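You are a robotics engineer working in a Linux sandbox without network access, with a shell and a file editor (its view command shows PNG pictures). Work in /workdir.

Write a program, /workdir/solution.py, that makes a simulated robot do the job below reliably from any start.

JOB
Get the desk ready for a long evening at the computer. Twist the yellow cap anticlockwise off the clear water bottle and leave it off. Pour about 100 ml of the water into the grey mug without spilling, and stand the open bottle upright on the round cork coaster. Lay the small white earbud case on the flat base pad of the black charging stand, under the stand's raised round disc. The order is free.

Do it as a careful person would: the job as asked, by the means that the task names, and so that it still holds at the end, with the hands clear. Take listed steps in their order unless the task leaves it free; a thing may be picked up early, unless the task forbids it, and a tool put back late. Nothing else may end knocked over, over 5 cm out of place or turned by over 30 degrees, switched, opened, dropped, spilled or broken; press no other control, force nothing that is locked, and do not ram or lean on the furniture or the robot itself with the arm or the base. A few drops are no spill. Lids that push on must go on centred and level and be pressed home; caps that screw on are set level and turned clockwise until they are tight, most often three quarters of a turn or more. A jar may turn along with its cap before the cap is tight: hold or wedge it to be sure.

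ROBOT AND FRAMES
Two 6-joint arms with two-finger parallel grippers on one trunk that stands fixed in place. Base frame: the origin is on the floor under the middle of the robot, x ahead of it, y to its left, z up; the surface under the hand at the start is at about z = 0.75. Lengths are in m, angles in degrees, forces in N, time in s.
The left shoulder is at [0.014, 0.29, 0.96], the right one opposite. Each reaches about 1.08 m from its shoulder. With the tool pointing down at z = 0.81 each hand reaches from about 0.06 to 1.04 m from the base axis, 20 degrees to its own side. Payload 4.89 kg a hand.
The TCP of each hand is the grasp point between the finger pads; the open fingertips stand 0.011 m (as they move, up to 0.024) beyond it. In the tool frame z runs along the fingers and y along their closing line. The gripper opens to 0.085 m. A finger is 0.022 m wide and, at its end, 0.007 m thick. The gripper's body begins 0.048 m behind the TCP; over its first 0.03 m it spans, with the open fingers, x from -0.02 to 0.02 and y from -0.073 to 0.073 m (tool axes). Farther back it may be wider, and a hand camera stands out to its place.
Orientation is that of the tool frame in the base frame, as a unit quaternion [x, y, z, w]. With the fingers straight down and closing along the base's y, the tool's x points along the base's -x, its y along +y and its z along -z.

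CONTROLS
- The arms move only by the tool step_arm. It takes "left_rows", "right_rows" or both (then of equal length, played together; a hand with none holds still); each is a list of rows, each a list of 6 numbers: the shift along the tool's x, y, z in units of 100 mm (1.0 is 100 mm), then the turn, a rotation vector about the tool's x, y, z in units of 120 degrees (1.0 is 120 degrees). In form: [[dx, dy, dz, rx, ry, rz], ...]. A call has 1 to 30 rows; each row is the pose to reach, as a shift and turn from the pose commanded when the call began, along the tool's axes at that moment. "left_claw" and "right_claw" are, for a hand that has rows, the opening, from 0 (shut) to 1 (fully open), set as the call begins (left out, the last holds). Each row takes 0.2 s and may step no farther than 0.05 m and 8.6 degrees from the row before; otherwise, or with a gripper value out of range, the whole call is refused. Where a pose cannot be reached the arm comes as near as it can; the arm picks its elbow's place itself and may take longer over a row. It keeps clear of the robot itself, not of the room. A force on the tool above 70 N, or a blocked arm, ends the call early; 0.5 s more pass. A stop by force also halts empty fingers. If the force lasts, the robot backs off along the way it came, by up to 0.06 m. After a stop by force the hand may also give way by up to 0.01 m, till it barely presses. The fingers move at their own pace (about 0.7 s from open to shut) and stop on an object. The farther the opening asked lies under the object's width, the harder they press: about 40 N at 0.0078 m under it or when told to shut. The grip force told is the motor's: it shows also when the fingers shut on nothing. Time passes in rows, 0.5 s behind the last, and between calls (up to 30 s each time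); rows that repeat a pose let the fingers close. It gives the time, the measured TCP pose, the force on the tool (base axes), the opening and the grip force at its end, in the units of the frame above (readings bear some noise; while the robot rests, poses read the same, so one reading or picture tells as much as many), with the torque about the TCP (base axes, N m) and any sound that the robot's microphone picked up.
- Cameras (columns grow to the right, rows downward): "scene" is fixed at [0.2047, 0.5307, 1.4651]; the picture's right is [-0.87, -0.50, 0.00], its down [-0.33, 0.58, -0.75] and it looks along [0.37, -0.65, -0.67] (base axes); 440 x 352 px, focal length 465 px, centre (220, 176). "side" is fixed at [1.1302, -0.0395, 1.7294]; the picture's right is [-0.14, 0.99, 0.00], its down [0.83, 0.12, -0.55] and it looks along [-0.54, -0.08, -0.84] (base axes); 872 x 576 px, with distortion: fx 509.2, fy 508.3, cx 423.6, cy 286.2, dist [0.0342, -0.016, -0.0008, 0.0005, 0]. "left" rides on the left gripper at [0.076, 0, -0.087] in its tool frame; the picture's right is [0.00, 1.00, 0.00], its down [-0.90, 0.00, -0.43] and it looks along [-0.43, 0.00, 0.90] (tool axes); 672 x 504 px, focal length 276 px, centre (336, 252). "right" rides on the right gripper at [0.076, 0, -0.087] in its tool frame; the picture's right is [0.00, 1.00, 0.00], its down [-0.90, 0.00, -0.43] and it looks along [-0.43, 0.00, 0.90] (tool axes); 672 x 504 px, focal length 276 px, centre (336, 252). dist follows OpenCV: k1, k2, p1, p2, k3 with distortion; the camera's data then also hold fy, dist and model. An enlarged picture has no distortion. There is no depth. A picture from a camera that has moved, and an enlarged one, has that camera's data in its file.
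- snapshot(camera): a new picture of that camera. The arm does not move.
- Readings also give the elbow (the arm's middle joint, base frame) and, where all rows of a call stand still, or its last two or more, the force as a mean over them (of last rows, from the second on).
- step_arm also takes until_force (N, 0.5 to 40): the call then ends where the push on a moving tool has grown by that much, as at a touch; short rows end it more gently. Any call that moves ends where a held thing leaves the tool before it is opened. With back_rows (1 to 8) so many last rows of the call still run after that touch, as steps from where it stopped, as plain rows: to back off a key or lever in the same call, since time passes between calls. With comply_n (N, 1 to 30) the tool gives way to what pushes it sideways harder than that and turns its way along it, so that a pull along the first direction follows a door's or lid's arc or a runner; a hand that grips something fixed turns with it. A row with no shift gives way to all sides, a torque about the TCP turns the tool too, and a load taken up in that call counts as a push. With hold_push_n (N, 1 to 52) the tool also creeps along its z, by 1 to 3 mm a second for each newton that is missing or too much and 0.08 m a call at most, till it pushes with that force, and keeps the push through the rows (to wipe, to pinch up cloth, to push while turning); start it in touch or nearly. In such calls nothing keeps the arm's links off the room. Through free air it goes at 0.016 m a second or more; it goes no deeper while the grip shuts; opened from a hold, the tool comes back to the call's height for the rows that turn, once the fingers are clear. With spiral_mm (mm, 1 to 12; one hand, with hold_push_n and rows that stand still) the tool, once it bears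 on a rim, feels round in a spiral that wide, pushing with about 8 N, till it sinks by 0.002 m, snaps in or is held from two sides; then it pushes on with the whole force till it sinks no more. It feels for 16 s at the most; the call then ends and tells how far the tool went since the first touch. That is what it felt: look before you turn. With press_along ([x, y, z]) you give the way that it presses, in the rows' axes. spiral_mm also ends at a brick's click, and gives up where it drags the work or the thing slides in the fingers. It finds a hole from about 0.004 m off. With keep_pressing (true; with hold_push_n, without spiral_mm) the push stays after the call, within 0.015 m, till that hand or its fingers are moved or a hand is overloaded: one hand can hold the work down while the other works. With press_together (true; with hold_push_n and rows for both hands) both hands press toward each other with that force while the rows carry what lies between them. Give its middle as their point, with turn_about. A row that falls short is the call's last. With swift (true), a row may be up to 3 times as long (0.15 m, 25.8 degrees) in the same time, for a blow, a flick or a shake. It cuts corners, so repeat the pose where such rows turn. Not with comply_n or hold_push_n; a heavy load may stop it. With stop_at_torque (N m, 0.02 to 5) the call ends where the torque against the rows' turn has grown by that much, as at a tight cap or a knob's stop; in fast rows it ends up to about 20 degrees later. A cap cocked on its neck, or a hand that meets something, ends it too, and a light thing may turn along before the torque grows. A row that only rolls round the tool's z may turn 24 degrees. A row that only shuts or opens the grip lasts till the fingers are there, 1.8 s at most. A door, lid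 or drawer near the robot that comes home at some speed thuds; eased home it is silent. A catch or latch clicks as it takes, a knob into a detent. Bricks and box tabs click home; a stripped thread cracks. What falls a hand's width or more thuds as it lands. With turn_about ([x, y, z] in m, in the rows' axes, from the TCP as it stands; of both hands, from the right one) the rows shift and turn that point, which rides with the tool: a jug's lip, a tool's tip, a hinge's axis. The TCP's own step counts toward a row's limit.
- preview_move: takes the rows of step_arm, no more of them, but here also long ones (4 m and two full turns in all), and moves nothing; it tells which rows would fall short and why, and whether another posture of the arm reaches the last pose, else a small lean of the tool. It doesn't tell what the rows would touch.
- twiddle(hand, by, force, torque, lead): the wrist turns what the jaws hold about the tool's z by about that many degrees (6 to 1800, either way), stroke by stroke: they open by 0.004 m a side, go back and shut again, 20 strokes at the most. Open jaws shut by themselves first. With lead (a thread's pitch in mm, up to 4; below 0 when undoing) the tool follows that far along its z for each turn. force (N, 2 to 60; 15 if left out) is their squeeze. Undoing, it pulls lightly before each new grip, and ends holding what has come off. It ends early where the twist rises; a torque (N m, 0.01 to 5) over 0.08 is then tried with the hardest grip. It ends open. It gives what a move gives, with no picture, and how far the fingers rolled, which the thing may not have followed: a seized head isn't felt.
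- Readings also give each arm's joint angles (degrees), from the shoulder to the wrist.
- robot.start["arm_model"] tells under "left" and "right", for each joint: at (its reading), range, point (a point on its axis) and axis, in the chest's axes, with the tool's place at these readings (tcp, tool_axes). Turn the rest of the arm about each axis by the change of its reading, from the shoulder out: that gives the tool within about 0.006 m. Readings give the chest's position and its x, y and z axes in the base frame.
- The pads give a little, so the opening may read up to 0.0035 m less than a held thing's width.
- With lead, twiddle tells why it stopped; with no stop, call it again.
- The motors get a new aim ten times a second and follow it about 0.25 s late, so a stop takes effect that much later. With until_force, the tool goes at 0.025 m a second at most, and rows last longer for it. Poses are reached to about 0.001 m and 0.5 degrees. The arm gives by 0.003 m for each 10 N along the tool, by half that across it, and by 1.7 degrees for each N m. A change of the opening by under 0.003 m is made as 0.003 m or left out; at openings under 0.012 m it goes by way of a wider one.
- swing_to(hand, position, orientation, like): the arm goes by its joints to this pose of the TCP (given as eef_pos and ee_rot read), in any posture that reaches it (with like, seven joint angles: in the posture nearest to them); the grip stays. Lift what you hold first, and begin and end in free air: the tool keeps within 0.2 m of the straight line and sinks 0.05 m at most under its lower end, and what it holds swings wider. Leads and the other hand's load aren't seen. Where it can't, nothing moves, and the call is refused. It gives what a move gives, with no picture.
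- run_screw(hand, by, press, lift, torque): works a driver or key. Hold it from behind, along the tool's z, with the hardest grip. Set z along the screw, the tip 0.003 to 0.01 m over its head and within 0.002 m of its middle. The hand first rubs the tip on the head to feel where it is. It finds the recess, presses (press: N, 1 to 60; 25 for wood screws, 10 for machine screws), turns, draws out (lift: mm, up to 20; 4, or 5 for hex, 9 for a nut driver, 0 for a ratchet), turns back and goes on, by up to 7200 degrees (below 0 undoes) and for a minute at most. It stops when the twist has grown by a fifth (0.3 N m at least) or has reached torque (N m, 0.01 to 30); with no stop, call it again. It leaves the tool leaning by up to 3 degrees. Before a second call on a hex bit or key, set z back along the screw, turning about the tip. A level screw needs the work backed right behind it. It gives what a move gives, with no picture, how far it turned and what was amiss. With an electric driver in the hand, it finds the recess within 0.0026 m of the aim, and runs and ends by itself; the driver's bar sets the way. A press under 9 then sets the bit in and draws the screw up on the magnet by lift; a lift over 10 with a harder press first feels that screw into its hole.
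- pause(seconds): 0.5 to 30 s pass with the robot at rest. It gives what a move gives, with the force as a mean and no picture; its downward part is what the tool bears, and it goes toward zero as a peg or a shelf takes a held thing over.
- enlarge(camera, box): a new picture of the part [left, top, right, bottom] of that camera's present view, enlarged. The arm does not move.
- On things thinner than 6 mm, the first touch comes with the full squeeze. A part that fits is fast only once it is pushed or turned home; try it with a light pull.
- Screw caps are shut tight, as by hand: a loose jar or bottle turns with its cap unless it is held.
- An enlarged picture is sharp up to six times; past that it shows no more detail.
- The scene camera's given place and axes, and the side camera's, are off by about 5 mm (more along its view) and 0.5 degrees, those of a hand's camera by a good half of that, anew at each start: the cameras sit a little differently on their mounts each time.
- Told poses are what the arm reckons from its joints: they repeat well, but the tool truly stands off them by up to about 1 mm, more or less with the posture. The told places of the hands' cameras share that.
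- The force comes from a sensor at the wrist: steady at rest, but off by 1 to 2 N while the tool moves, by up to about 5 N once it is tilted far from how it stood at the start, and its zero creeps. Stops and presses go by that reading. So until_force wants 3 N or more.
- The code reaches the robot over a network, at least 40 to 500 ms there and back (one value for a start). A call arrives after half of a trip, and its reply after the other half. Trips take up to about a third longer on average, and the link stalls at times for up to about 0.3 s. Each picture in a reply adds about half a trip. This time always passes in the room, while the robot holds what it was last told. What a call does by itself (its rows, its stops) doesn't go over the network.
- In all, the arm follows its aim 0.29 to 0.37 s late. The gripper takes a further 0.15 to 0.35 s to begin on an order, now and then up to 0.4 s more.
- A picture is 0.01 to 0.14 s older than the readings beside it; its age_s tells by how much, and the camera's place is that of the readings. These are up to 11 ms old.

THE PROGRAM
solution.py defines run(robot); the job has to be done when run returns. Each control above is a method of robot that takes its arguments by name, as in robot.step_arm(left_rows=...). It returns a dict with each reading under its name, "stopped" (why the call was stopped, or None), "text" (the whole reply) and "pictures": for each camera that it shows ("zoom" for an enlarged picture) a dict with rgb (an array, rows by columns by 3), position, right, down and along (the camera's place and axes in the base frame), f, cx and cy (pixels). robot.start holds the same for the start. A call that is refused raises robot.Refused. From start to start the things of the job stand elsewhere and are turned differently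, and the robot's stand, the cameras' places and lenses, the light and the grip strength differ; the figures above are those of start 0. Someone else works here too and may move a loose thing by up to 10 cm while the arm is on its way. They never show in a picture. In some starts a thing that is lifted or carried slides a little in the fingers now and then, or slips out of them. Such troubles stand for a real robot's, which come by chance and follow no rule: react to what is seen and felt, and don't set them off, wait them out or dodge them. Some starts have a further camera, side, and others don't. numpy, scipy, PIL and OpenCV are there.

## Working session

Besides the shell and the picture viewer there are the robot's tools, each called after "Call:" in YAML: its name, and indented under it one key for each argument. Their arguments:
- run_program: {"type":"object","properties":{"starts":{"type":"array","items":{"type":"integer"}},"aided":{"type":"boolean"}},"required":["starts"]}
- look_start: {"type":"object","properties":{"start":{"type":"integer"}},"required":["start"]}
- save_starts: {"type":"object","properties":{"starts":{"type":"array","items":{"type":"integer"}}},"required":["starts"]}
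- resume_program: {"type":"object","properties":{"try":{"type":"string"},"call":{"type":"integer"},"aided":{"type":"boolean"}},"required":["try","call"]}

Start 0 reads:
time_s: 0.0
left_eef_pos: [0.4538, 0.1408, 1.1944]
left_ee_rot: [-0.001, 1.0, 0.0, 0.0]
left_contact_force: [0.0, 0.0, 0.0]
left_moment: [0.0, 0.0, 0.0]
left_width: 0.0851
left_grip_force: 0.0
left_joint angles: [19.2, -3.4, 0.0, 85.7, 82.4, 90.0, 19.3]
left_elbow: [0.034, 0.422, 1.384]
right_eef_pos: [0.4705, -0.3051, 1.2034]
right_ee_rot: [0.0, 1.0, 0.0, 0.0]
right_contact_force: [0.0, 0.0, 0.0]
right_moment: [0.0, 0.0, 0.0]
right_width: 0.0851
right_grip_force: 0.1
right_joint angles: [-2.7, -11.1, 0.0, 91.0, 80.0, 90.0, -2.7]
right_elbow: [-0.0209, -0.409, 1.3771]
chest position: [-0.0, 0.0001, 0.9601]
chest axes: [[1.0, 0.0, 0.0], [0.0, 1.0, 0.0], [0.0, 0.0, 1.0]]
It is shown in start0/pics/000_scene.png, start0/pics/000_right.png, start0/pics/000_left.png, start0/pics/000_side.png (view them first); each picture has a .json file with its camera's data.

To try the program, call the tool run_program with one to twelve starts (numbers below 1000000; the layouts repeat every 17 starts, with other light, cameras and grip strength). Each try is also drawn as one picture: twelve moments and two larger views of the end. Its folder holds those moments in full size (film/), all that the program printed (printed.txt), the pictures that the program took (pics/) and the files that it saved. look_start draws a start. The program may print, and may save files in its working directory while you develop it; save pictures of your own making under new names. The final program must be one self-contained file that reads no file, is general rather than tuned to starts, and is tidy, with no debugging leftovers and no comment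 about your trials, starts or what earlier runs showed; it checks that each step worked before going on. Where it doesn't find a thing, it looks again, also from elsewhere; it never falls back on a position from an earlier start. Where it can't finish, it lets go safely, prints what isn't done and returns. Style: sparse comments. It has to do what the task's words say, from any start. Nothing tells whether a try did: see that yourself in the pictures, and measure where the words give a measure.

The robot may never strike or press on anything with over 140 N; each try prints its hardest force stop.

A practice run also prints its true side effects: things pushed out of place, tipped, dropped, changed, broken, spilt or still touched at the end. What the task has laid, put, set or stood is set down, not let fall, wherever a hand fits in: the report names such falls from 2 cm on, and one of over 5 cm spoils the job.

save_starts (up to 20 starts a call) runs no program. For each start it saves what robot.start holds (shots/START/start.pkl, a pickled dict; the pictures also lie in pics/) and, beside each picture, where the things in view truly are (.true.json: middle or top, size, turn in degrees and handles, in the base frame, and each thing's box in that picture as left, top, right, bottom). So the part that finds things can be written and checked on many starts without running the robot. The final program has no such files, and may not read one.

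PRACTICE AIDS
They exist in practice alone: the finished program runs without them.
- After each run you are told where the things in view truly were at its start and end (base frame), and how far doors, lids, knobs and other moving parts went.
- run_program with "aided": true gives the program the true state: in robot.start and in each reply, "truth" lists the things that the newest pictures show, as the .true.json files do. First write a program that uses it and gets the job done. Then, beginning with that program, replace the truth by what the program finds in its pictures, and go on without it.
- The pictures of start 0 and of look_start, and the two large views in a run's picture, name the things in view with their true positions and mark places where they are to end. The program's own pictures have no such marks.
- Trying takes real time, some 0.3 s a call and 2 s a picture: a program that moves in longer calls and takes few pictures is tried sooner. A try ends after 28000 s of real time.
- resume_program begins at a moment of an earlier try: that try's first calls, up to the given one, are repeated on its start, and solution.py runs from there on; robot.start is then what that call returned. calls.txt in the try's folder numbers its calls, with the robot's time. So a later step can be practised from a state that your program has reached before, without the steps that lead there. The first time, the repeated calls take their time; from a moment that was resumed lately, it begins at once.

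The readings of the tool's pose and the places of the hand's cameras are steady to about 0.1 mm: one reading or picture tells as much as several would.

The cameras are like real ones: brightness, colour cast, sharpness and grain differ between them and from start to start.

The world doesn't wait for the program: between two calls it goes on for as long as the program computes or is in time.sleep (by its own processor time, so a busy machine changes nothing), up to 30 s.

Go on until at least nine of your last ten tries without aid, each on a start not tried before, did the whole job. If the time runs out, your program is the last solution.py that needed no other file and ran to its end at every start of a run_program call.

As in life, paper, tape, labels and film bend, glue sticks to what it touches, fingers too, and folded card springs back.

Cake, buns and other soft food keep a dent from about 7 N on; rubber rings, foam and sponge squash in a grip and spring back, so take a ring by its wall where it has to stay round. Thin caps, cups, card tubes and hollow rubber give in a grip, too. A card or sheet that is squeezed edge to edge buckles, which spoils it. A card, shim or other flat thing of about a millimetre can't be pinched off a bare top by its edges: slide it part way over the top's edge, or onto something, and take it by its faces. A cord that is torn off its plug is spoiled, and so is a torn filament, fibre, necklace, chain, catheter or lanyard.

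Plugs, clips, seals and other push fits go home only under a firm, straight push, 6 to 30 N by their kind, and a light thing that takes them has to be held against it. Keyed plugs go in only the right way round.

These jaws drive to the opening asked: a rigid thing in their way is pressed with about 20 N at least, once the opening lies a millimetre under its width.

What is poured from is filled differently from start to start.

```bash
cd /workdir; ls -laR . | head -50; for f in start0/pics/*.json; do echo $f; cat $f; echo; done; nproc; free -g; python3 -V
```

```text
.:
total 16
drwxr-xr-x  4 agent agent 4096 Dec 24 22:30 .
drwxr-xr-x 22 root  root  4096 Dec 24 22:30 ..
drwxr-xr-x  2 agent agent 4096 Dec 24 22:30 pics
drwxr-xr-x  3 agent agent 4096 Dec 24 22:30 start0

./pics:
total 8
drwxr-xr-x 2 agent agent 4096 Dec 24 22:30 .
drwxr-xr-x 4 agent agent 4096 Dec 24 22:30 ..

./start0:
total 12
drwxr-xr-x 3 agent agent 4096 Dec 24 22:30 .
drwxr-xr-x 4 agent agent 4096 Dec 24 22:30 ..
drwxr-xr-x 2 agent agent 4096 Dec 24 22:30 pics

./start0/pics:
total 2160
drwxr-xr-x 2 agent agent   4096 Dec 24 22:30 .
drwxr-xr-x 3 agent agent   4096 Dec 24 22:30 ..
-rw-r--r-- 1 agent agent    195 Jan  1  1970 000_left.json
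-rw-r--r-- 1 agent agent 558955 Jan  1  1970 000_left.png
-rw-r--r-- 1 agent agent    195 Jan  1  1970 000_right.json
-rw-r--r-- 1 agent agent 488105 Jan  1  1970 000_right.png
-rw-r--r-- 1 agent agent    199 Jan  1  1970 000_scene.json
-rw-r--r-- 1 agent agent 287910 Jan  1  1970 000_scene.png
-rw-r--r-- 1 agent agent    277 Jan  1  1970 000_side.json
-rw-r--r-- 1 agent agent 843536 Jan  1  1970 000_side.png
start0/pics/000_left.json
{"position": [0.3771, 0.1408, 1.2814], "right": [-0.0016, 1.0, 0.0005], "down": [0.9016, 0.0013, 0.4326], "along": [0.4326, 0.0011, -0.9016], "f": 275.8, "cx": 336.0, "cy": 252.0, "age_s": 0.039}
start0/pics/000_right.json
{"position": [0.3944, -0.3044, 1.2907], "right": [0.0001, 1.0, 0.0012], "down": [0.9017, -0.0005, 0.4322], "along": [0.4323, 0.001, -0.9017], "f": 275.8, "cx": 336.0, "cy": 252.0, "age_s": 0.019}
start0/pics/000_scene.json
{"position": [0.2047, 0.5307, 1.4651], "right": [-0.8657, -0.5006, 0.0], "down": [-0.3329, 0.5757, -0.7468], "along": [0.3739, -0.6465, -0.6651], "f": 465.4, "cx": 220.0, "cy": 176.0, "age_s": 0.014}
start0/pics/000_side.json
{"position": [1.1302, -0.0395, 1.7294], "right": [-0.1375, 0.9905, 0.0], "down": [0.8296, 0.1152, -0.5464], "along": [-0.5412, -0.0751, -0.8375], "f": 509.2, "cx": 423.6, "cy": 286.2, "fy": 508.3, "dist": [0.0342, -0.016, -0.0008, 0.0005, 0], "model": "radial", "age_s": 0.023}
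2
               total        used        free      shared  buff/cache   available
Mem:               3           0           3           0           0           3
Swap:              0           0           0
Python 3.13.15
```

View /workdir/start0/pics/000_scene.png

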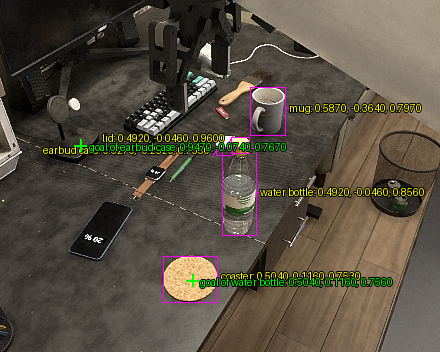

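View /workdir/start0/pics/000_side.png

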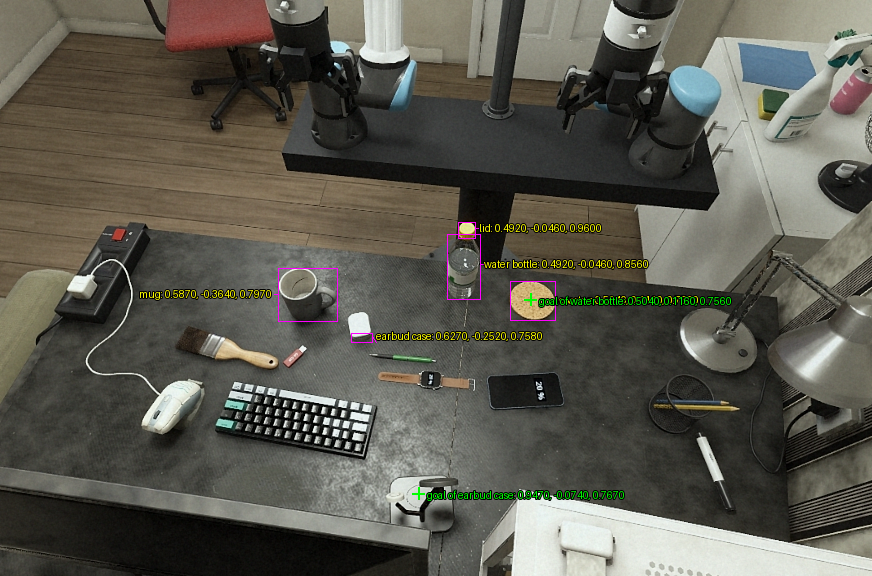

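View /workdir/start0/pics/000_left.png

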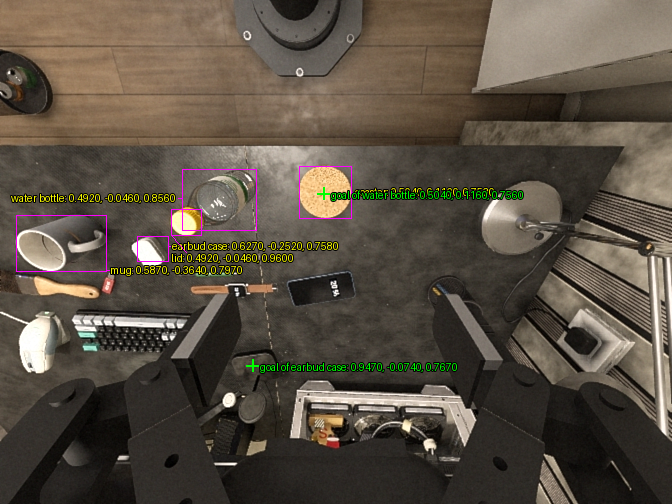

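View /workdir/start0/pics/000_right.png

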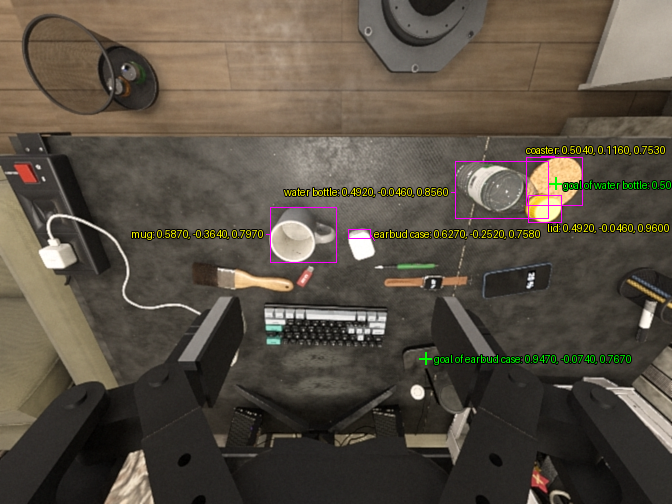

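Call:
save_starts:
  starts: [0,1,2,3,4,5,6,7,8,9,10,11,12,13,14,15,16]

```text
shots/0: start.pkl, pics/000_scene.true.json, pics/000_right.true.json, pics/000_left.true.json, pics/000_side.true.json
shots/1: start.pkl, pics/000_scene.true.json, pics/000_right.true.json, pics/000_left.true.json, pics/000_side.true.json
shots/2: start.pkl, pics/000_scene.true.json, pics/000_right.true.json, pics/000_left.true.json, pics/000_side.true.json
shots/3: start.pkl, pics/000_scene.true.json, pics/000_right.true.json, pics/000_left.true.json, pics/000_side.true.json
shots/4: start.pkl, pics/000_scene.true.json, pics/000_right.true.json, pics/000_left.true.json, pics/000_side.true.json
shots/5: start.pkl, pics/000_scene.true.json, pics/000_right.true.json, pics/000_left.true.json, pics/000_side.true.json
shots/6: start.pkl, pics/000_scene.true.json, pics/000_right.true.json, pics/000_left.true.json, pics/000_side.true.json
shots/7: start.pkl, pics/000_scene.true.json, pics/000_right.true.json, pics/000_left.true.json, pics/000_side.true.json
shots/8: start.pkl, pics/000_scene.true.json, pics/000_right.true.json, pics/000_left.true.json, pics/000_side.true.json
shots/9: start.pkl, pics/000_scene.true.json, pics/000_right.true.json, pics/000_left.true.json, pics/000_side.true.json
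shots/10: start.pkl, pics/000_scene.true.json, pics/000_right.true.json, pics/000_left.true.json, pics/000_side.true.json
shots/11: start.pkl, pics/000_scene.true.json, pics/000_right.true.json, pics/000_left.true.json, pics/000_side.true.json
shots/12: start.pkl, pics/000_scene.true.json, pics/000_right.true.json, pics/000_left.true.json, pics/000_side.true.json
shots/13: start.pkl, pics/000_scene.true.json, pics/000_right.true.json, pics/000_left.true.json, pics/000_side.true.json
shots/14: start.pkl, pics/000_scene.true.json, pics/000_right.true.json, pics/000_left.true.json, pics/000_side.true.json
shots/15: start.pkl, pics/000_scene.true.json, pics/000_right.true.json, pics/000_left.true.json, pics/000_side.true.json
shots/16: start.pkl, pics/000_scene.true.json, pics/000_right.true.json, pics/000_left.true.json, pics/000_side.true.json
```

```bash
cd /workdir; ls shots/0 shots/0/pics; cat shots/0/pics/000_side.true.json; echo; python3 -c "
import pickle,pprint
s=pickle.load(open('shots/0/start.pkl','rb'))
for k,v in s.items():
    if k=='pictures':
        for c,p in v.items(): print(c,{a:(b.shape if a=='rgb' else b) for a,b in p.items()})
    else: print(k, repr(v))
"; pip list 2>/dev/null
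```

```text
shots/0:
pics
start.pkl

shots/0/pics:
000_left.json
000_left.png
000_left.true.json
000_right.json
000_right.png
000_right.true.json
000_scene.json
000_scene.png
000_scene.true.json
000_side.json
000_side.png
000_side.true.json
{"time_s": 0.0, "things": [{"name": "water bottle", "centre": [0.492, -0.046, 0.856], "size": [0.064, 0.064, 0.213], "yaw": -132.0, "tilt": 0, "foot_top_z": [0.75, 0.963], "box": [447, 234, 480, 299]}, {"name": "mug", "centre": [0.587, -0.364, 0.797], "size": [0.116, 0.078, 0.095], "yaw": 90.0, "tilt": 0, "foot_top_z": [0.75, 0.845], "handles": [[0.587, -0.31, 0.805]], "box": [278, 268, 337, 321]}, {"name": "coaster", "top": [0.504, 0.116, 0.756], "size": [0.08, 0.08], "yaw": 124.0}, {"name": "earbud case", "centre": [0.627, -0.252, 0.758], "size": [0.058, 0.044, 0.016], "yaw": -160.0, "tilt": 0, "foot_top_z": [0.75, 0.766], "box": [351, 333, 372, 342]}, {"name": "charging stand base pad", "top": [0.947, -0.074, 0.767], "size": [0.07, 0.056], "yaw": -79.0}, {"name": "lid", "centre": [0.492, -0.046, 0.96], "size": [0.032, 0.032, 0.013], "yaw": -132.0, "tilt": 0, "foot_top_z": [0.953, 0.966], "box": [458, 222, 475, 238]}, {"name": "coaster", "centre": [0.504, 0.116, 0.753], "size": [0.1, 0.1, 0.006], "yaw": 124.0, "tilt": 0, "foot_top_z": [0.75, 0.756], "box": [510, 281, 555, 320]}]}
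stopped None
text 'time_s: 0.0\nleft_eef_pos: [0.4538, 0.1408, 1.1944]\nleft_ee_rot: [-0.001, 1.0, 0.0, 0.0]\nleft_contact_force: [0.0, 0.0, 0.0]\nleft_moment: [0.0, 0.0, 0.0]\nleft_width: 0.0851\nleft_grip_force: 0.0\nleft_joint angles: [19.2, -3.4, 0.0, 85.7, 82.4, 90.0, 19.3]\nleft_elbow: [0.034, 0.422, 1.384]\nright_eef_pos: [0.4705, -0.3051, 1.2034]\nright_ee_rot: [0.0, 1.0, 0.0, 0.0]\nright_contact_force: [0.0, 0.0, 0.0]\nright_moment: [0.0, 0.0, 0.0]\nright_width: 0.0851\nright_grip_force: 0.1\nright_joint angles: [-2.7, -11.1, 0.0, 91.0, 80.0, 90.0, -2.7]\nright_elbow: [-0.0209, -0.409, 1.3771]\nchest position: [-0.0, 0.0001, 0.9601]\nchest axes: [[1.0, 0.0, 0.0], [0.0, 1.0, 0.0], [0.0, 0.0, 1.0]]'
time_s 0.0
left_eef_pos [0.4538, 0.1408, 1.1944]
left_ee_rot [-0.001, 1.0, 0.0, 0.0]
left_contact_force [0.0, 0.0, 0.0]
left_moment [0.0, 0.0, 0.0]
left_width 0.0851
left_grip_force 0.0
left_joint angles [19.2, -3.4, 0.0, 85.7, 82.4, 90.0, 19.3]
left_elbow [0.034, 0.422, 1.384]
right_eef_pos [0.4705, -0.3051, 1.2034]
right_ee_rot [0.0, 1.0, 0.0, 0.0]
right_contact_force [0.0, 0.0, 0.0]
right_moment [0.0, 0.0, 0.0]
right_width 0.0851
right_grip_force 0.1
right_joint angles [-2.7, -11.1, 0.0, 91.0, 80.0, 90.0, -2.7]
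right_elbow [-0.0209, -0.409, 1.3771]
chest position [-0.0, 0.0001, 0.9601]
chest axes [[1.0, 0.0, 0.0], [0.0, 1.0, 0.0], [0.0, 0.0, 1.0]]
scene {'position': array([0.2047, 0.5307, 1.4651]), 'right': array([-0.8657, -0.5006,  0.    ]), 'down': array([-0.3329,  0.5757, -0.7468]), 'along': array([ 0.3739, -0.6465, -0.6651]), 'f': 465.4, 'cx': 220.0, 'cy': 176.0, 'age_s': 0.014, 'rgb': (352, 440, 3)}
right {'position': array([ 0.3944, -0.3044,  1.2907]), 'right': array([1.0e-04, 1.0e+00, 1.2e-03]), 'down': array([ 9.017e-01, -5.000e-04,  4.322e-01]), 'along': array([ 0.4323,  0.001 , -0.9017]), 'f': 275.8, 'cx': 336.0, 'cy': 252.0, 'age_s': 0.019, 'rgb': (504, 672, 3)}
left {'position': array([0.3771, 0.1408, 1.2814]), 'right': array([-1.6e-03,  1.0e+00,  5.0e-04]), 'down': array([0.9016, 0.0013, 0.4326]), 'along': array([ 0.4326,  0.0011, -0.9016]), 'f': 275.8, 'cx': 336.0, 'cy': 252.0, 'age_s': 0.039, 'rgb': (504, 672, 3)}
side {'position': array([ 1.1302, -0.0395,  1.7294]), 'right': array([-0.1375,  0.9905,  0.    ]), 'down': array([ 0.8296,  0.1152, -0.5464]), 'along': array([-0.5412, -0.0751, -0.8375]), 'f': 509.2, 'cx': 423.6, 'cy': 286.2, 'fy': 508.3, 'dist': array([ 0.0342, -0.016 , -0.0008,  0.0005,  0.    ]), 'model': 'radial', 'age_s': 0.023, 'rgb': (576, 872, 3)}
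arm_model {'left': {'at': [19.22, -3.38, 0.0, 85.73, 82.38, 89.98, 19.3], 'range': [[-170.0, 170.0], [-95.0, 112.0], [0.0, 0.0], [2.0, 164.0], [-66.0, 273.0], [-170.0, 170.0], [-175.0, 175.0]], 'point': [[0.06, 0.42, 0.0], [0.0146, 0.2897, 0.0], [0.0146, 0.2897, 0.0], [0.034, 0.4216, 0.4243], [0.4009, 0.2938, 0.4765], [0.3591, 0.1738, 0.4765], [0.4535, 0.1409, 0.3765]], 'axis': [[0.0, 0.0, -1.0], [0.3291, 0.9443, 0.0], [0.0, 0.0, 0.0], [0.3291, 0.9443, 0.0], [-0.3291, -0.9443, 0.0], [0.9443, -0.3291, 0.0006], [-0.0004, 0.0005, 1.0]], 'slides': [False, False, False, False, False, False, False], 'tcp': [0.4536, 0.1408, 0.2345], 'tool_axes': [[-1.0, -0.0014, -0.0004], [-0.0014, 1.0, -0.0005], [0.0004, -0.0005, -1.0]]}, 'right': {'at': [-2.7, -11.05, 0.0, 91.03, 79.98, 89.99, -2.69], 'range': [[-170.0, 170.0], [-95.0, 112.0], [0.0, 0.0], [2.0, 164.0], [-66.0, 273.0], [-170.0, 170.0], [-175.0, 175.0]], 'point': [[0.06, -0.42, 0.0], [0.0665, -0.2822, 0.0], [0.0665, -0.2822, 0.0], [-0.021, -0.4092, 0.4171], [0.3646, -0.4274, 0.4853], [0.3706, -0.3005, 0.4853], [0.4704, -0.3052, 0.3853]], 'axis': [[0.0, 0.0, 1.0], [0.0472, 0.9989, 0.0], [0.0, 0.0, 0.0], [0.0472, 0.9989, 0.0], [-0.0472, -0.9989, 0.0], [-0.9989, 0.0472, 0.0001], [-0.0001, 0.0002, -1.0]], 'slides': [False, False, False, False, False, False, False], 'tcp': [0.4704, -0.3052, 0.2433], 'tool_axes': [[-1.0, 0.0003, 0.0001], [0.0003, 1.0, 0.0002], [-0.0001, 0.0002, -1.0]]}}
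```

```bash
cd /workdir; python3 -c "
import pickle,json,glob
for i in range(17):
    s=pickle.load(open(f'shots/{i}/start.pkl','rb'))
    th={}
    for f in glob.glob(f'shots/{i}/pics/*.true.json'):
        for t in json.load(open(f))['things']:
            th[t['name']+('_top' if 'top' in t else '')]=t
    print(i,list(s['pictures']),s['left_eef_pos'],s['right_eef_pos'],s['chest position'], s['pictures']['scene']['position'], s['pictures']['left']['f'],s['pictures']['left']['rgb'].shape)
    for k in sorted(th):
        t=th[k]; print('    ',k,t.get('centre',t.get('top')),t['size'],t['yaw'],t.get('foot_top_z',''),t.get('handles',''))
"; python3 -c "
import numpy,scipy,cv2,PIL; print(numpy.__version__,scipy.__version__,cv2.__version__,PIL.__version__)
import importlib
for m in ['torch','sklearn','matplotlib','skimage','numba']:
    try: importlib.import_module(m); print(m,'ok')
    except Exception as e: print(m,'no')
"; which gcc g++ cc
```

```text
0 ['scene', 'right', 'left', 'side'] [0.4538, 0.1408, 1.1944] [0.4705, -0.3051, 1.2034] [-0.0, 0.0001, 0.9601] [0.2047 0.5307 1.4651] 275.8 (504, 672, 3)
     charging stand base pad_top [0.947, -0.074, 0.767] [0.07, 0.056] -79.0  
     coaster [0.504, 0.116, 0.753] [0.1, 0.1, 0.006] 124.0 [0.75, 0.756] 
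     coaster_top [0.504, 0.116, 0.756] [0.08, 0.08] 124.0  
     earbud case [0.627, -0.252, 0.758] [0.058, 0.044, 0.016] -160.0 [0.75, 0.766] 
     lid [0.492, -0.046, 0.96] [0.032, 0.032, 0.013] -132.0 [0.953, 0.966] 
     mug [0.587, -0.364, 0.797] [0.116, 0.078, 0.095] 90.0 [0.75, 0.845] [[0.587, -0.31, 0.805]]
     water bottle [0.492, -0.046, 0.856] [0.064, 0.064, 0.213] -132.0 [0.75, 0.963] 
1 ['scene', 'right', 'left', 'side'] [0.5487, 0.1139, 1.1134] [0.5089, -0.3967, 1.1195] [0.0, 0.0001, 0.9601] [0.7365 0.4949 1.6419] 275.8 (504, 672, 3)
     blue phone [0.772, 0.105, 0.754] [0.071, 0.147, 0.008] 11.0 [0.75, 0.758] 
2.3.5 1.16.1 4.12.0 12.3.0
torch no
sklearn no
matplotlib no
skimage no
numba noTraceback (most recent call last):
  File "<string>", line 11, in <module>
    t=th[k]; print('    ',k,t.get('centre',t.get('top')),t['size'],t['yaw'],t.get('foot_top_z',''),t.get('handles',''))
                                                         ~^^^^^^^^
KeyError: 'size'
which: no gcc in (/usr/local/sbin:/usr/local/bin:/usr/sbin:/usr/bin:/sbin:/bin)
which: no g++ in (/usr/local/sbin:/usr/local/bin:/usr/sbin:/usr/bin:/sbin:/bin)
which: no cc in (/usr/local/sbin:/usr/local/bin:/usr/sbin:/usr/bin:/sbin:/bin)
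```

```bash
cd /workdir; python3 -c "
import pickle,json,glob
for i in range(17):
    s=pickle.load(open(f'shots/{i}/start.pkl','rb'))
    th={}
    for f in glob.glob(f'shots/{i}/pics/*.true.json'):
        for t in json.load(open(f))['things']:
            th[t['name']+('_top' if 'top' in t else '')]=t
    print(i,list(s['pictures']),s['left_eef_pos'],s['right_eef_pos'],s['chest position'], s['pictures']['scene']['position'], s['pictures']['left']['f'],s['pictures']['left']['rgb'].shape)
    for k in sorted(th):
        t=dict(th[k]); t.pop('box',None); t.pop('name'); t.pop('tilt',None)
        if k=='coaster_top': continue
        print('    ',k,*t.values())
"
```

```text
0 ['scene', 'right', 'left', 'side'] [0.4538, 0.1408, 1.1944] [0.4705, -0.3051, 1.2034] [-0.0, 0.0001, 0.9601] [0.2047 0.5307 1.4651] 275.8 (504, 672, 3)
     charging stand base pad_top [0.947, -0.074, 0.767] [0.07, 0.056] -79.0
     coaster [0.504, 0.116, 0.753] [0.1, 0.1, 0.006] 124.0 [0.75, 0.756]
     earbud case [0.627, -0.252, 0.758] [0.058, 0.044, 0.016] -160.0 [0.75, 0.766]
     lid [0.492, -0.046, 0.96] [0.032, 0.032, 0.013] -132.0 [0.953, 0.966]
     mug [0.587, -0.364, 0.797] [0.116, 0.078, 0.095] 90.0 [0.75, 0.845] [[0.587, -0.31, 0.805]]
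     water bottle [0.492, -0.046, 0.856] [0.064, 0.064, 0.213] -132.0 [0.75, 0.963]
1 ['scene', 'right', 'left', 'side'] [0.5487, 0.1139, 1.1134] [0.5089, -0.3967, 1.1195] [0.0, 0.0001, 0.9601] [0.7365 0.4949 1.6419] 275.8 (504, 672, 3)
     blue phone [0.772, 0.105, 0.754] [0.071, 0.147, 0.008] 11.0 [0.75, 0.758]
     buckle watch strap [0.773, -0.032, 0.752] turns [-1.0, -0.03, 0.0] [0.774, -0.062, 0.752] 0.9 [-20.0, 75.0]
     charging stand base pad_top [0.997, -0.074, 0.767] [0.07, 0.056] -79.0
     coaster [0.611, 0.133, 0.753] [0.1, 0.1, 0.006] -152.0 [0.75, 0.756]
     earbud case [0.608, -0.451, 0.758] [0.058, 0.044, 0.016] 18.0 [0.75, 0.766]
     earbud case lid [0.608, -0.451, 0.771] [[0.614, -0.471, 0.771]] turns [-0.95, -0.31, 0.0] [0.601, -0.43, 0.766] -0.0 [0.0, 105.0]
     lid [0.634, -0.092, 0.96] [0.032, 0.032, 0.013] -153.0 [0.953, 0.966]
     mug [0.612, -0.293, 0.797] [0.116, 0.078, 0.095] 54.0 [0.75, 0.845] [[0.643, -0.25, 0.805]]
     red usb stick [0.765, -0.376, 0.754] [0.008, 0.018, 0.042] 45.0 [0.75, 0.758]
     water bottle [0.634, -0.092, 0.856] [0.064, 0.064, 0.213] -153.0 [0.75, 0.963]
2 ['scene', 'right', 'left', 'side'] [0.5018, 0.2507, 1.1811] [0.4655, -0.0916, 1.1601] [0.0, 0.0002, 0.9602] [ 1.1143 -0.2607  1.6838] 275.8 (504, 672, 3)
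     charging stand base pad_top [0.997, 0.026, 0.767] [0.07, 0.056] -79.0
     coaster [0.549, 0.378, 0.753] [0.1, 0.1, 0.006] 168.0 [0.75, 0.756]
     earbud case [0.597, -0.05, 0.758] [0.058, 0.044, 0.016] -33.0 [0.75, 0.766]
     earbud case lid [0.597, -0.05, 0.771] [[0.585, -0.068, 0.771]] turns [-0.83, 0.55, 0.0] [0.609, -0.031, 0.766] -0.0 [0.0, 105.0]
     lid [0.52, 0.12, 0.96] [0.032, 0.032, 0.013] 42.0 [0.953, 0.966]
     mug [0.633, -0.21, 0.797] [0.116, 0.078, 0.095] -53.0 [0.75, 0.845] [[0.665, -0.253, 0.805]]
     water bottle [0.52, 0.12, 0.856] [0.064, 0.064, 0.213] 43.0 [0.75, 0.963]
3 ['scene', 'right', 'left', 'side'] [0.5299, 0.1831, 1.1649] [0.5106, -0.2314, 1.1651] [-0.0001, -0.0, 0.9601] [0.2261 0.6583 1.4315] 275.8 (504, 672, 3)
     charging stand base pad_top [0.947, -0.024, 0.767] [0.07, 0.056] -79.0
     coaster [0.494, 0.166, 0.753] [0.1, 0.1, 0.006] 87.0 [0.75, 0.756]
     earbud case [0.795, -0.076, 0.758] [0.058, 0.044, 0.016] 112.0 [0.75, 0.766]
     lid [0.47, 0.054, 0.96] [0.032, 0.032, 0.013] 143.0 [0.953, 0.966]
     mug [0.57, -0.126, 0.797] [0.116, 0.078, 0.095] -38.0 [0.75, 0.845] [[0.612, -0.159, 0.805]]
     water bottle [0.47, 0.054, 0.856] [0.064, 0.064, 0.213] 143.0 [0.75, 0.963]
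4 ['scene', 'right', 'left', 'side'] [0.4621, 0.1053, 1.1634] [0.4944, -0.331, 1.1974] [0.0, 0.0, 0.9599] [ 1.0199 -0.6469  1.6304] 275.8 (504, 672, 3)
     charging stand base pad_top [0.947, -0.074, 0.767] [0.07, 0.056] -79.0
     coaster [0.543, 0.189, 0.753] [0.1, 0.1, 0.006] -83.0 [0.75, 0.756]
     earbud case [0.683, -0.288, 0.758] [0.058, 0.044, 0.016] -176.0 [0.75, 0.766]
     lid [0.573, -0.065, 0.96] [0.032, 0.032, 0.013] 118.0 [0.953, 0.966]
     mug [0.514, -0.392, 0.797] [0.116, 0.078, 0.095] -71.0 [0.75, 0.845] [[0.531, -0.443, 0.805]]
     water bottle [0.573, -0.065, 0.856] [0.064, 0.064, 0.213] 118.0 [0.75, 0.963]
5 ['scene', 'right', 'left', 'side'] [0.5224, 0.2027, 1.1312] [0.5166, -0.2181, 1.1886] [-0.0001, 0.0001, 0.9601] [ 0.1982 -1.1943  2.0105] 275.8 (504, 672, 3)
     blue pencil [0.729, 0.399, 0.819] [0.008, 0.007, 0.15] -86.0 [0.753, 0.885]
     blue phone [0.722, 0.105, 0.754] [0.071, 0.147, 0.008] 11.0 [0.75, 0.758]
     charging stand base pad_top [0.947, -0.074, 0.767] [0.07, 0.056] -79.0
     coaster [0.521, 0.285, 0.753] [0.1, 0.1, 0.006] 75.0 [0.75, 0.756]
     desk lamp [0.646, 0.492, 0.955] [0.153, 0.336, 0.41] 85.0 [0.75, 1.16]
     earbud case [0.802, -0.079, 0.758] [0.058, 0.044, 0.016] 150.0 [0.75, 0.766]
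     lid [0.617, -0.069, 0.96] [0.032, 0.032, 0.013] -75.0 [0.953, 0.966]
     mug [0.469, -0.073, 0.797] [0.116, 0.078, 0.095] 91.0 [0.75, 0.845] [[0.467, -0.02, 0.805]]
     pen pot [0.728, 0.385, 0.799] [0.08, 0.08, 0.098] -90.0 [0.75, 0.848]
     water bottle [0.617, -0.069, 0.856] [0.064, 0.064, 0.213] -75.0 [0.75, 0.963]
     yellow pencil [0.742, 0.398, 0.828] [0.008, 0.007, 0.172] -86.0 [0.753, 0.904]
6 ['scene', 'right', 'left', 'side'] [0.5264, 0.1922, 1.1318] [0.4976, -0.2573, 1.1471] [0.0001, 0.0001, 0.96] [ 1.0774 -0.6319  1.6156] 275.8 (504, 672, 3)
     charging stand base pad_top [0.997, -0.024, 0.767] [0.07, 0.056] -79.0
     coaster [0.587, 0.314, 0.753] [0.1, 0.1, 0.006] -167.0 [0.75, 0.756]
     earbud case [0.625, -0.135, 0.758] [0.058, 0.044, 0.016] 46.0 [0.75, 0.766]
     earbud case lid [0.625, -0.135, 0.771] [[0.64, -0.15, 0.771]] turns [-0.7, -0.72, 0.0] [0.609, -0.119, 0.766] -0.0 [0.0, 105.0]
     lid [0.589, 0.065, 0.96] [0.032, 0.032, 0.013] 127.0 [0.953, 0.966]
     mug [0.525, -0.376, 0.797] [0.116, 0.078, 0.095] -83.0 [0.75, 0.845] [[0.531, -0.429, 0.805]]
     water bottle [0.589, 0.065, 0.856] [0.064, 0.064, 0.213] 127.0 [0.75, 0.963]
7 ['scene', 'right', 'left', 'side'] [0.5344, 0.2797, 1.1324] [0.463, -0.1017, 1.1571] [0.0001, 0.0, 0.96] [ 0.8357 -0.5354  1.5974] 275.8 (504, 672, 3)
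     blue pencil [0.729, 0.449, 0.819] [0.008, 0.007, 0.15] -86.0 [0.753, 0.885]
     blue phone [0.722, 0.155, 0.754] [0.071, 0.147, 0.008] 11.0 [0.75, 0.758]
     charging stand base pad_top [0.947, -0.024, 0.767] [0.07, 0.056] -79.0
     coaster [0.593, 0.262, 0.753] [0.1, 0.1, 0.006] -87.0 [0.75, 0.756]
     desk lamp [0.646, 0.542, 0.955] [0.153, 0.336, 0.41] 85.0 [0.75, 1.16]
     earbud case [0.525, -0.1, 0.758] [0.058, 0.044, 0.016] -11.0 [0.75, 0.766]
     earbud case lid [0.525, -0.1, 0.771] [[0.521, -0.121, 0.771]] turns [-0.98, 0.2, 0.0] [0.529, -0.078, 0.766] -0.0 [0.0, 105.0]
     lid [0.487, 0.171, 0.96] [0.032, 0.032, 0.013] 1.0 [0.953, 0.966]
     mug [0.509, 0.033, 0.797] [0.116, 0.078, 0.095] 116.0 [0.75, 0.845] [[0.485, 0.081, 0.805]]
     pen pot [0.728, 0.435, 0.799] [0.08, 0.08, 0.098] -90.0 [0.75, 0.848]
     water bottle [0.487, 0.171, 0.856] [0.064, 0.064, 0.213] 1.0 [0.75, 0.963]
     yellow pencil [0.742, 0.448, 0.828] [0.008, 0.007, 0.172] -86.0 [0.753, 0.904]
8 ['scene', 'right', 'left', 'side'] [0.5348, 0.1689, 1.1051] [0.5142, -0.2231, 1.1918] [0.0003, 0.0001, 0.96] [ 1.0434 -0.7261  1.5014] 275.8 (504, 672, 3)
     blue phone [0.772, 0.155, 0.754] [0.071, 0.147, 0.008] 11.0 [0.75, 0.758]
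     charging stand base pad_top [0.997, -0.024, 0.767] [0.07, 0.056] -79.0
     coaster [0.554, 0.263, 0.753] [0.1, 0.1, 0.006] 167.0 [0.75, 0.756]
     earbud case [0.67, -0.385, 0.758] [0.058, 0.044, 0.016] 3.0 [0.75, 0.766]
     lid [0.522, -0.025, 0.96] [0.032, 0.032, 0.013] 143.0 [0.953, 0.966]
     mug [0.547, -0.197, 0.797] [0.116, 0.078, 0.095] -173.0 [0.75, 0.845] [[0.494, -0.203, 0.805]]
     water bottle [0.522, -0.025, 0.856] [0.064, 0.064, 0.213] 143.0 [0.75, 0.963]
9 ['scene', 'right', 'left', 'side'] [0.602, 0.1421, 1.0995] [0.6266, -0.3693, 1.1009] [-0.0, -0.0001, 0.9601] [ 0.1496 -0.4475  1.655 ] 275.8 (504, 672, 3)
     blue phone [0.722, 0.105, 0.754] [0.071, 0.147, 0.008] 11.0 [0.75, 0.758]
     charging stand base pad_top [0.947, -0.074, 0.767] [0.07, 0.056] -79.0
     coaster [0.508, 0.133, 0.753] [0.1, 0.1, 0.006] 52.0 [0.75, 0.756]
     comma key [0.82, -0.372, 0.776] [[0.82, -0.372, 0.782]] slides [0.0, 0.0, -1.0] -0.0 [0.0, 0.004]
     earbud case [0.535, -0.285, 0.758] [0.058, 0.044, 0.016] 151.0 [0.75, 0.766]
     earbud case lid [0.535, -0.285, 0.771] [[0.545, -0.267, 0.771]] turns [0.88, -0.48, 0.0] [0.524, -0.305, 0.766] -0.0 [0.0, 105.0]
     full-stop key [0.82, -0.391, 0.776] [[0.819, -0.391, 0.782]] slides [0.0, 0.0, -1.0] -0.0 [0.0, 0.004]
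     function key [0.8, -0.412, 0.776] [[0.799, -0.412, 0.781]] slides [0.0, 0.0, -1.0] -0.0 [0.0, 0.004]
     lid [0.584, -0.065, 0.96] [0.032, 0.032, 0.013] 50.0 [0.953, 0.966]
     menu key [0.799, -0.436, 0.776] [[0.798, -0.436, 0.781]] slides [0.0, 0.0, -1.0] -0.0 [0.0, 0.004]
     mug [0.533, -0.165, 0.797] [0.116, 0.078, 0.095] -177.0 [0.75, 0.845] [[0.48, -0.168, 0.805]]
     red usb stick [0.715, -0.376, 0.754] [0.008, 0.018, 0.042] 45.0 [0.75, 0.758]
     second alt key [0.801, -0.388, 0.776] [[0.8, -0.388, 0.781]] slides [0.0, 0.0, -1.0] -0.0 [0.0, 0.004]
     space bar [0.804, -0.317, 0.776] [[0.803, -0.317, 0.781]] slides [0.0, 0.0, -1.0] -0.0 [0.0, 0.004]
     water bottle [0.584, -0.065, 0.856] [0.064, 0.064, 0.213] 50.0 [0.75, 0.963]
10 ['scene', 'right', 'left', 'side'] [0.5295, 0.1834, 1.1242] [0.5276, -0.1899, 1.2012] [-0.0, 0.0001, 0.96] [ 1.0882 -0.8321  1.432 ] 275.8 (504, 672, 3)
     blue phone [0.772, 0.105, 0.754] [0.071, 0.147, 0.008] 11.0 [0.75, 0.758]
     charging stand base pad_top [0.997, -0.074, 0.767] [0.07, 0.056] -79.0
     coaster [0.536, 0.055, 0.753] [0.1, 0.1, 0.006] -99.0 [0.75, 0.756]
     desk lamp [0.696, 0.492, 0.955] [0.153, 0.336, 0.41] 85.0 [0.75, 1.16]
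     earbud case [0.582, -0.249, 0.758] [0.058, 0.044, 0.016] -97.0 [0.75, 0.766]
     earbud case lid [0.582, -0.249, 0.771] [[0.561, -0.246, 0.771]] turns [0.13, 0.99, 0.0] [0.604, -0.252, 0.766] -0.0 [0.0, 105.0]
     lid [0.62, 0.202, 0.96] [0.032, 0.032, 0.013] -35.0 [0.953, 0.966]
     mug [0.59, -0.459, 0.797] [0.116, 0.078, 0.095] -10.0 [0.75, 0.845] [[0.642, -0.468, 0.805]]
     water bottle [0.62, 0.202, 0.856] [0.064, 0.064, 0.213] -35.0 [0.75, 0.963]
11 ['scene', 'right', 'left', 'side'] [0.5368, 0.1596, 1.177] [0.5156, -0.2197, 1.1617] [0.0001, -0.0, 0.9599] [ 1.1458 -0.3502  1.7194] 275.8 (504, 672, 3)
     charging stand base pad_top [0.947, 0.026, 0.767] [0.07, 0.056] -79.0
     earbud case [0.717, -0.188, 0.758] [0.058, 0.044, 0.016] -53.0 [0.75, 0.766]
     earbud case lid [0.717, -0.188, 0.771] [[0.7, -0.201, 0.771]] turns [-0.6, 0.8, 0.0] [0.735, -0.175, 0.766] -0.0 [0.0, 105.0]
     lid [0.535, -0.03, 0.96] [0.032, 0.032, 0.013] 30.0 [0.953, 0.966]
     mug [0.48, -0.313, 0.797] [0.116, 0.078, 0.095] 85.0 [0.75, 0.845] [[0.484, -0.26, 0.805]]
     water bottle [0.535, -0.03, 0.856] [0.064, 0.064, 0.213] 30.0 [0.75, 0.963]
12 ['scene', 'right', 'left', 'side'] [0.5081, 0.2379, 1.1759] [0.5401, -0.1525, 1.0974] [-0.0001, 0.0001, 0.9599] [ 0.7586 -0.7379  1.4189] 275.8 (504, 672, 3)
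     charging stand base pad_top [0.997, -0.024, 0.767] [0.07, 0.056] -79.0
     coaster [0.573, 0.302, 0.753] [0.1, 0.1, 0.006] -73.0 [0.75, 0.756]
     earbud case [0.645, -0.034, 0.758] [0.058, 0.044, 0.016] -177.0 [0.75, 0.766]
     earbud case lid [0.645, -0.034, 0.771] [[0.644, -0.013, 0.771]] turns [1.0, 0.05, 0.0] [0.646, -0.057, 0.766] -0.0 [0.0, 105.0]
     lid [0.576, 0.076, 0.96] [0.032, 0.032, 0.013] -8.0 [0.953, 0.966]
     long watch strap [0.777, -0.1, 0.752] turns [1.0, 0.03, 0.0] [0.776, -0.059, 0.752] 0.8 [-20.0, 75.0]
     mug [0.683, -0.239, 0.797] [0.116, 0.078, 0.095] -3.0 [0.75, 0.845] [[0.736, -0.241, 0.805]]
     pen [0.733, -0.1, 0.755] [0.142, 0.012, 0.01] -88.0 [0.75, 0.76]
     red usb stick [0.765, -0.326, 0.754] [0.008, 0.018, 0.042] 45.0 [0.75, 0.758]
     smart watch [0.775, -0.035, 0.755] [0.037, 0.043, 0.01] 2.0 [0.75, 0.76]
     water bottle [0.576, 0.076, 0.856] [0.064, 0.064, 0.213] -8.0 [0.75, 0.963]
13 ['scene', 'right', 'left', 'side'] [0.6081, 0.2074, 1.0984] [0.484, -0.2827, 1.1361] [0.0001, -0.0, 0.96] [ 1.0389 -0.6258  1.6604] 275.8 (504, 672, 3)
     blue pencil [0.779, 0.448, 0.819] [0.008, 0.007, 0.15] -86.0 [0.753, 0.885]
     blue phone [0.772, 0.155, 0.754] [0.071, 0.147, 0.008] 11.0 [0.75, 0.758]
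     buckle watch strap [0.773, 0.018, 0.752] turns [-1.0, -0.03, 0.0] [0.774, -0.012, 0.752] 0.9 [-20.0, 75.0]
     charging stand base pad_top [0.997, -0.024, 0.767] [0.07, 0.056] -79.0
     coaster [0.581, 0.339, 0.753] [0.1, 0.1, 0.006] 69.0 [0.75, 0.756]
     desk lamp [0.696, 0.542, 0.955] [0.153, 0.336, 0.41] 85.0 [0.75, 1.16]
     earbud case [0.568, -0.253, 0.758] [0.058, 0.044, 0.016] 151.0 [0.75, 0.766]
     earbud case lid [0.568, -0.253, 0.771] [[0.578, -0.235, 0.771]] turns [0.88, -0.48, 0.0] [0.557, -0.273, 0.766] -0.0 [0.0, 105.0]
     lid [0.626, -0.119, 0.96] [0.032, 0.032, 0.013] 143.0 [0.953, 0.966]
     mug [0.604, -0.363, 0.797] [0.116, 0.078, 0.095] 32.0 [0.75, 0.845] [[0.649, -0.334, 0.805]]
     pen pot [0.778, 0.435, 0.799] [0.08, 0.08, 0.098] -90.0 [0.75, 0.848]
     water bottle [0.626, -0.119, 0.856] [0.064, 0.064, 0.213] 143.0 [0.75, 0.963]
     yellow pencil [0.792, 0.448, 0.828] [0.008, 0.007, 0.172] -86.0 [0.753, 0.904]
14 ['scene', 'right', 'left', 'side'] [0.5298, 0.1829, 1.1119] [0.4691, -0.3067, 1.1975] [-0.0001, -0.0001, 0.9602] [ 0.569  -0.6579  1.7354] 275.8 (504, 672, 3)
     blue pencil [0.729, 0.399, 0.819] [0.008, 0.007, 0.15] -86.0 [0.753, 0.885]
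     blue phone [0.722, 0.105, 0.754] [0.071, 0.147, 0.008] 11.0 [0.75, 0.758]
     charging stand base pad_top [0.947, -0.074, 0.767] [0.07, 0.056] -79.0
     coaster [0.485, 0.192, 0.753] [0.1, 0.1, 0.006] 154.0 [0.75, 0.756]
     desk lamp [0.646, 0.492, 0.955] [0.153, 0.336, 0.41] 85.0 [0.75, 1.16]
     earbud case [0.614, -0.415, 0.758] [0.058, 0.044, 0.016] 166.0 [0.75, 0.766]
     lid [0.61, 0.027, 0.96] [0.032, 0.032, 0.013] -115.0 [0.953, 0.966]
     mug [0.453, -0.263, 0.797] [0.116, 0.078, 0.095] 98.0 [0.75, 0.845] [[0.446, -0.21, 0.805]]
     pen pot [0.728, 0.385, 0.799] [0.08, 0.08, 0.098] -90.0 [0.75, 0.848]
     water bottle [0.61, 0.027, 0.856] [0.064, 0.064, 0.213] -115.0 [0.75, 0.963]
     yellow pencil [0.742, 0.398, 0.828] [0.008, 0.007, 0.172] -86.0 [0.753, 0.904]
15 ['scene', 'right', 'left', 'side'] [0.4645, 0.0961, 1.1984] [0.5826, -0.3026, 1.1123] [0.0, 0.0, 0.9601] [ 1.1531 -0.6754  1.9801] 275.8 (504, 672, 3)
     alt key [0.857, -0.245, 0.776] [[0.856, -0.245, 0.781]] slides [0.0, 0.0, -1.0] -0.0 [0.0, 0.004]
     charging stand base pad_top [0.997, -0.074, 0.767] [0.07, 0.056] -79.0
     earbud case [0.65, -0.443, 0.758] [0.058, 0.044, 0.016] -90.0 [0.75, 0.766]
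     earbud case lid [0.65, -0.443, 0.771] [[0.629, -0.443, 0.771]] turns [0.0, 1.0, 0.0] [0.672, -0.443, 0.766] -0.0 [0.0, 105.0]
     function key [0.85, -0.412, 0.776] [[0.849, -0.412, 0.781]] slides [0.0, 0.0, -1.0] -0.0 [0.0, 0.004]
     letter b key [0.873, -0.315, 0.776] [[0.872, -0.315, 0.782]] slides [0.0, 0.0, -1.0] -0.0 [0.0, 0.004]
     lid [0.576, -0.026, 0.96] [0.032, 0.032, 0.013] 153.0 [0.953, 0.966]
     long watch strap [0.777, -0.15, 0.752] turns [1.0, 0.03, 0.0] [0.776, -0.109, 0.752] 0.8 [-20.0, 75.0]
     mug [0.522, -0.152, 0.797] [0.116, 0.078, 0.095] 92.0 [0.75, 0.845] [[0.52, -0.099, 0.805]]
     pen [0.733, -0.15, 0.755] [0.142, 0.012, 0.01] -88.0 [0.75, 0.76]
     red usb stick [0.765, -0.376, 0.754] [0.008, 0.018, 0.042] 45.0 [0.75, 0.758]
     second alt key [0.851, -0.388, 0.776] [[0.85, -0.388, 0.781]] slides [0.0, 0.0, -1.0] -0.0 [0.0, 0.004]
     space bar [0.854, -0.317, 0.776] [[0.853, -0.317, 0.781]] slides [0.0, 0.0, -1.0] -0.0 [0.0, 0.004]
     system key [0.858, -0.222, 0.776] [[0.857, -0.222, 0.781]] slides [0.0, 0.0, -1.0] -0.0 [0.0, 0.004]
     water bottle [0.576, -0.026, 0.856] [0.064, 0.064, 0.213] 153.0 [0.75, 0.963]
16 ['scene', 'right', 'left', 'side'] [0.6486, 0.2578, 1.097] [0.4833, -0.2842, 1.2037] [0.0002, -0.0, 0.9601] [ 0.7847 -0.6284  1.6318] 275.8 (504, 672, 3)
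     blue pencil [0.779, 0.399, 0.819] [0.008, 0.007, 0.15] -86.0 [0.753, 0.885]
     blue phone [0.772, 0.105, 0.754] [0.071, 0.147, 0.008] 11.0 [0.75, 0.758]
     charging stand base pad_top [0.997, -0.074, 0.767] [0.07, 0.056] -79.0
     coaster [0.543, 0.131, 0.753] [0.1, 0.1, 0.006] -131.0 [0.75, 0.756]
     desk lamp [0.696, 0.492, 0.955] [0.153, 0.336, 0.41] 85.0 [0.75, 1.16]
     desk lamp plug [0.784, 0.576, 0.9] [0.036, 0.04, 0.024] -11.0 [0.88, 0.92]
     desk lamp switch [0.635, 0.54, 0.772] [[0.635, 0.54, 0.775]] slides [0.0, 0.0, -1.0] -0.0 [0.0, 0.002]
     earbud case [0.85, -0.123, 0.758] [0.058, 0.044, 0.016] 40.0 [0.75, 0.766]
     lid [0.618, -0.068, 0.96] [0.032, 0.032, 0.013] -165.0 [0.953, 0.966]
     mug [0.577, -0.279, 0.797] [0.116, 0.078, 0.095] 87.0 [0.75, 0.845] [[0.579, -0.226, 0.805]]
     pen pot [0.778, 0.385, 0.799] [0.08, 0.08, 0.098] -90.0 [0.75, 0.848]
     water bottle [0.618, -0.068, 0.856] [0.064, 0.064, 0.213] -164.0 [0.75, 0.963]
     yellow pencil [0.792, 0.398, 0.828] [0.008, 0.007, 0.172] -86.0 [0.753, 0.904]
```

```bash
cd /workdir; mkdir -p tmp; cat > tmp/mont.py <<'E'
import sys,cv2,numpy as np
def mont(ims,cols,w=None,labels=None):
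    out=[]
    for i,im in enumerate(ims):
        if isinstance(im,str): im=cv2.imread(im)
        if w: im=cv2.resize(im,(w,int(im.shape[0]*w/im.shape[1])),interpolation=cv2.INTER_AREA if w<im.shape[1] else cv2.INTER_CUBIC)
        im=im.copy()
        if labels: cv2.putText(im,str(labels[i]),(4,18),0,0.6,(0,255,255),2)
        out.append(im)
    H=max(o.shape[0] for o in out);W=max(o.shape[1] for o in out)
    rows=(len(out)+cols-1)//cols
    M=np.zeros((rows*H,cols*W,3),np.uint8)
    for i,o in enumerate(out): M[i//cols*H:i//cols*H+o.shape[0],i%cols*W:i%cols*W+o.shape[1]]=o
    return M
E
python3 -c "
import sys;sys.path.insert(0,'tmp')
from mont import *
cv2.imwrite('tmp/a.png',mont([f'shots/{i}/pics/000_side.png' for i in range(1,10)],3,650,list(range(1,10))))
cv2.imwrite('tmp/b.png',mont([f'shots/{i}/pics/000_right.png' for i in range(1,10)],3,650,list(range(1,10))))
cv2.imwrite('tmp/c.png',mont([f'shots/{i}/pics/000_scene.png' for i in range(1,17)],4,440,list(range(1,17))))
"
```

```text
(no output)
```

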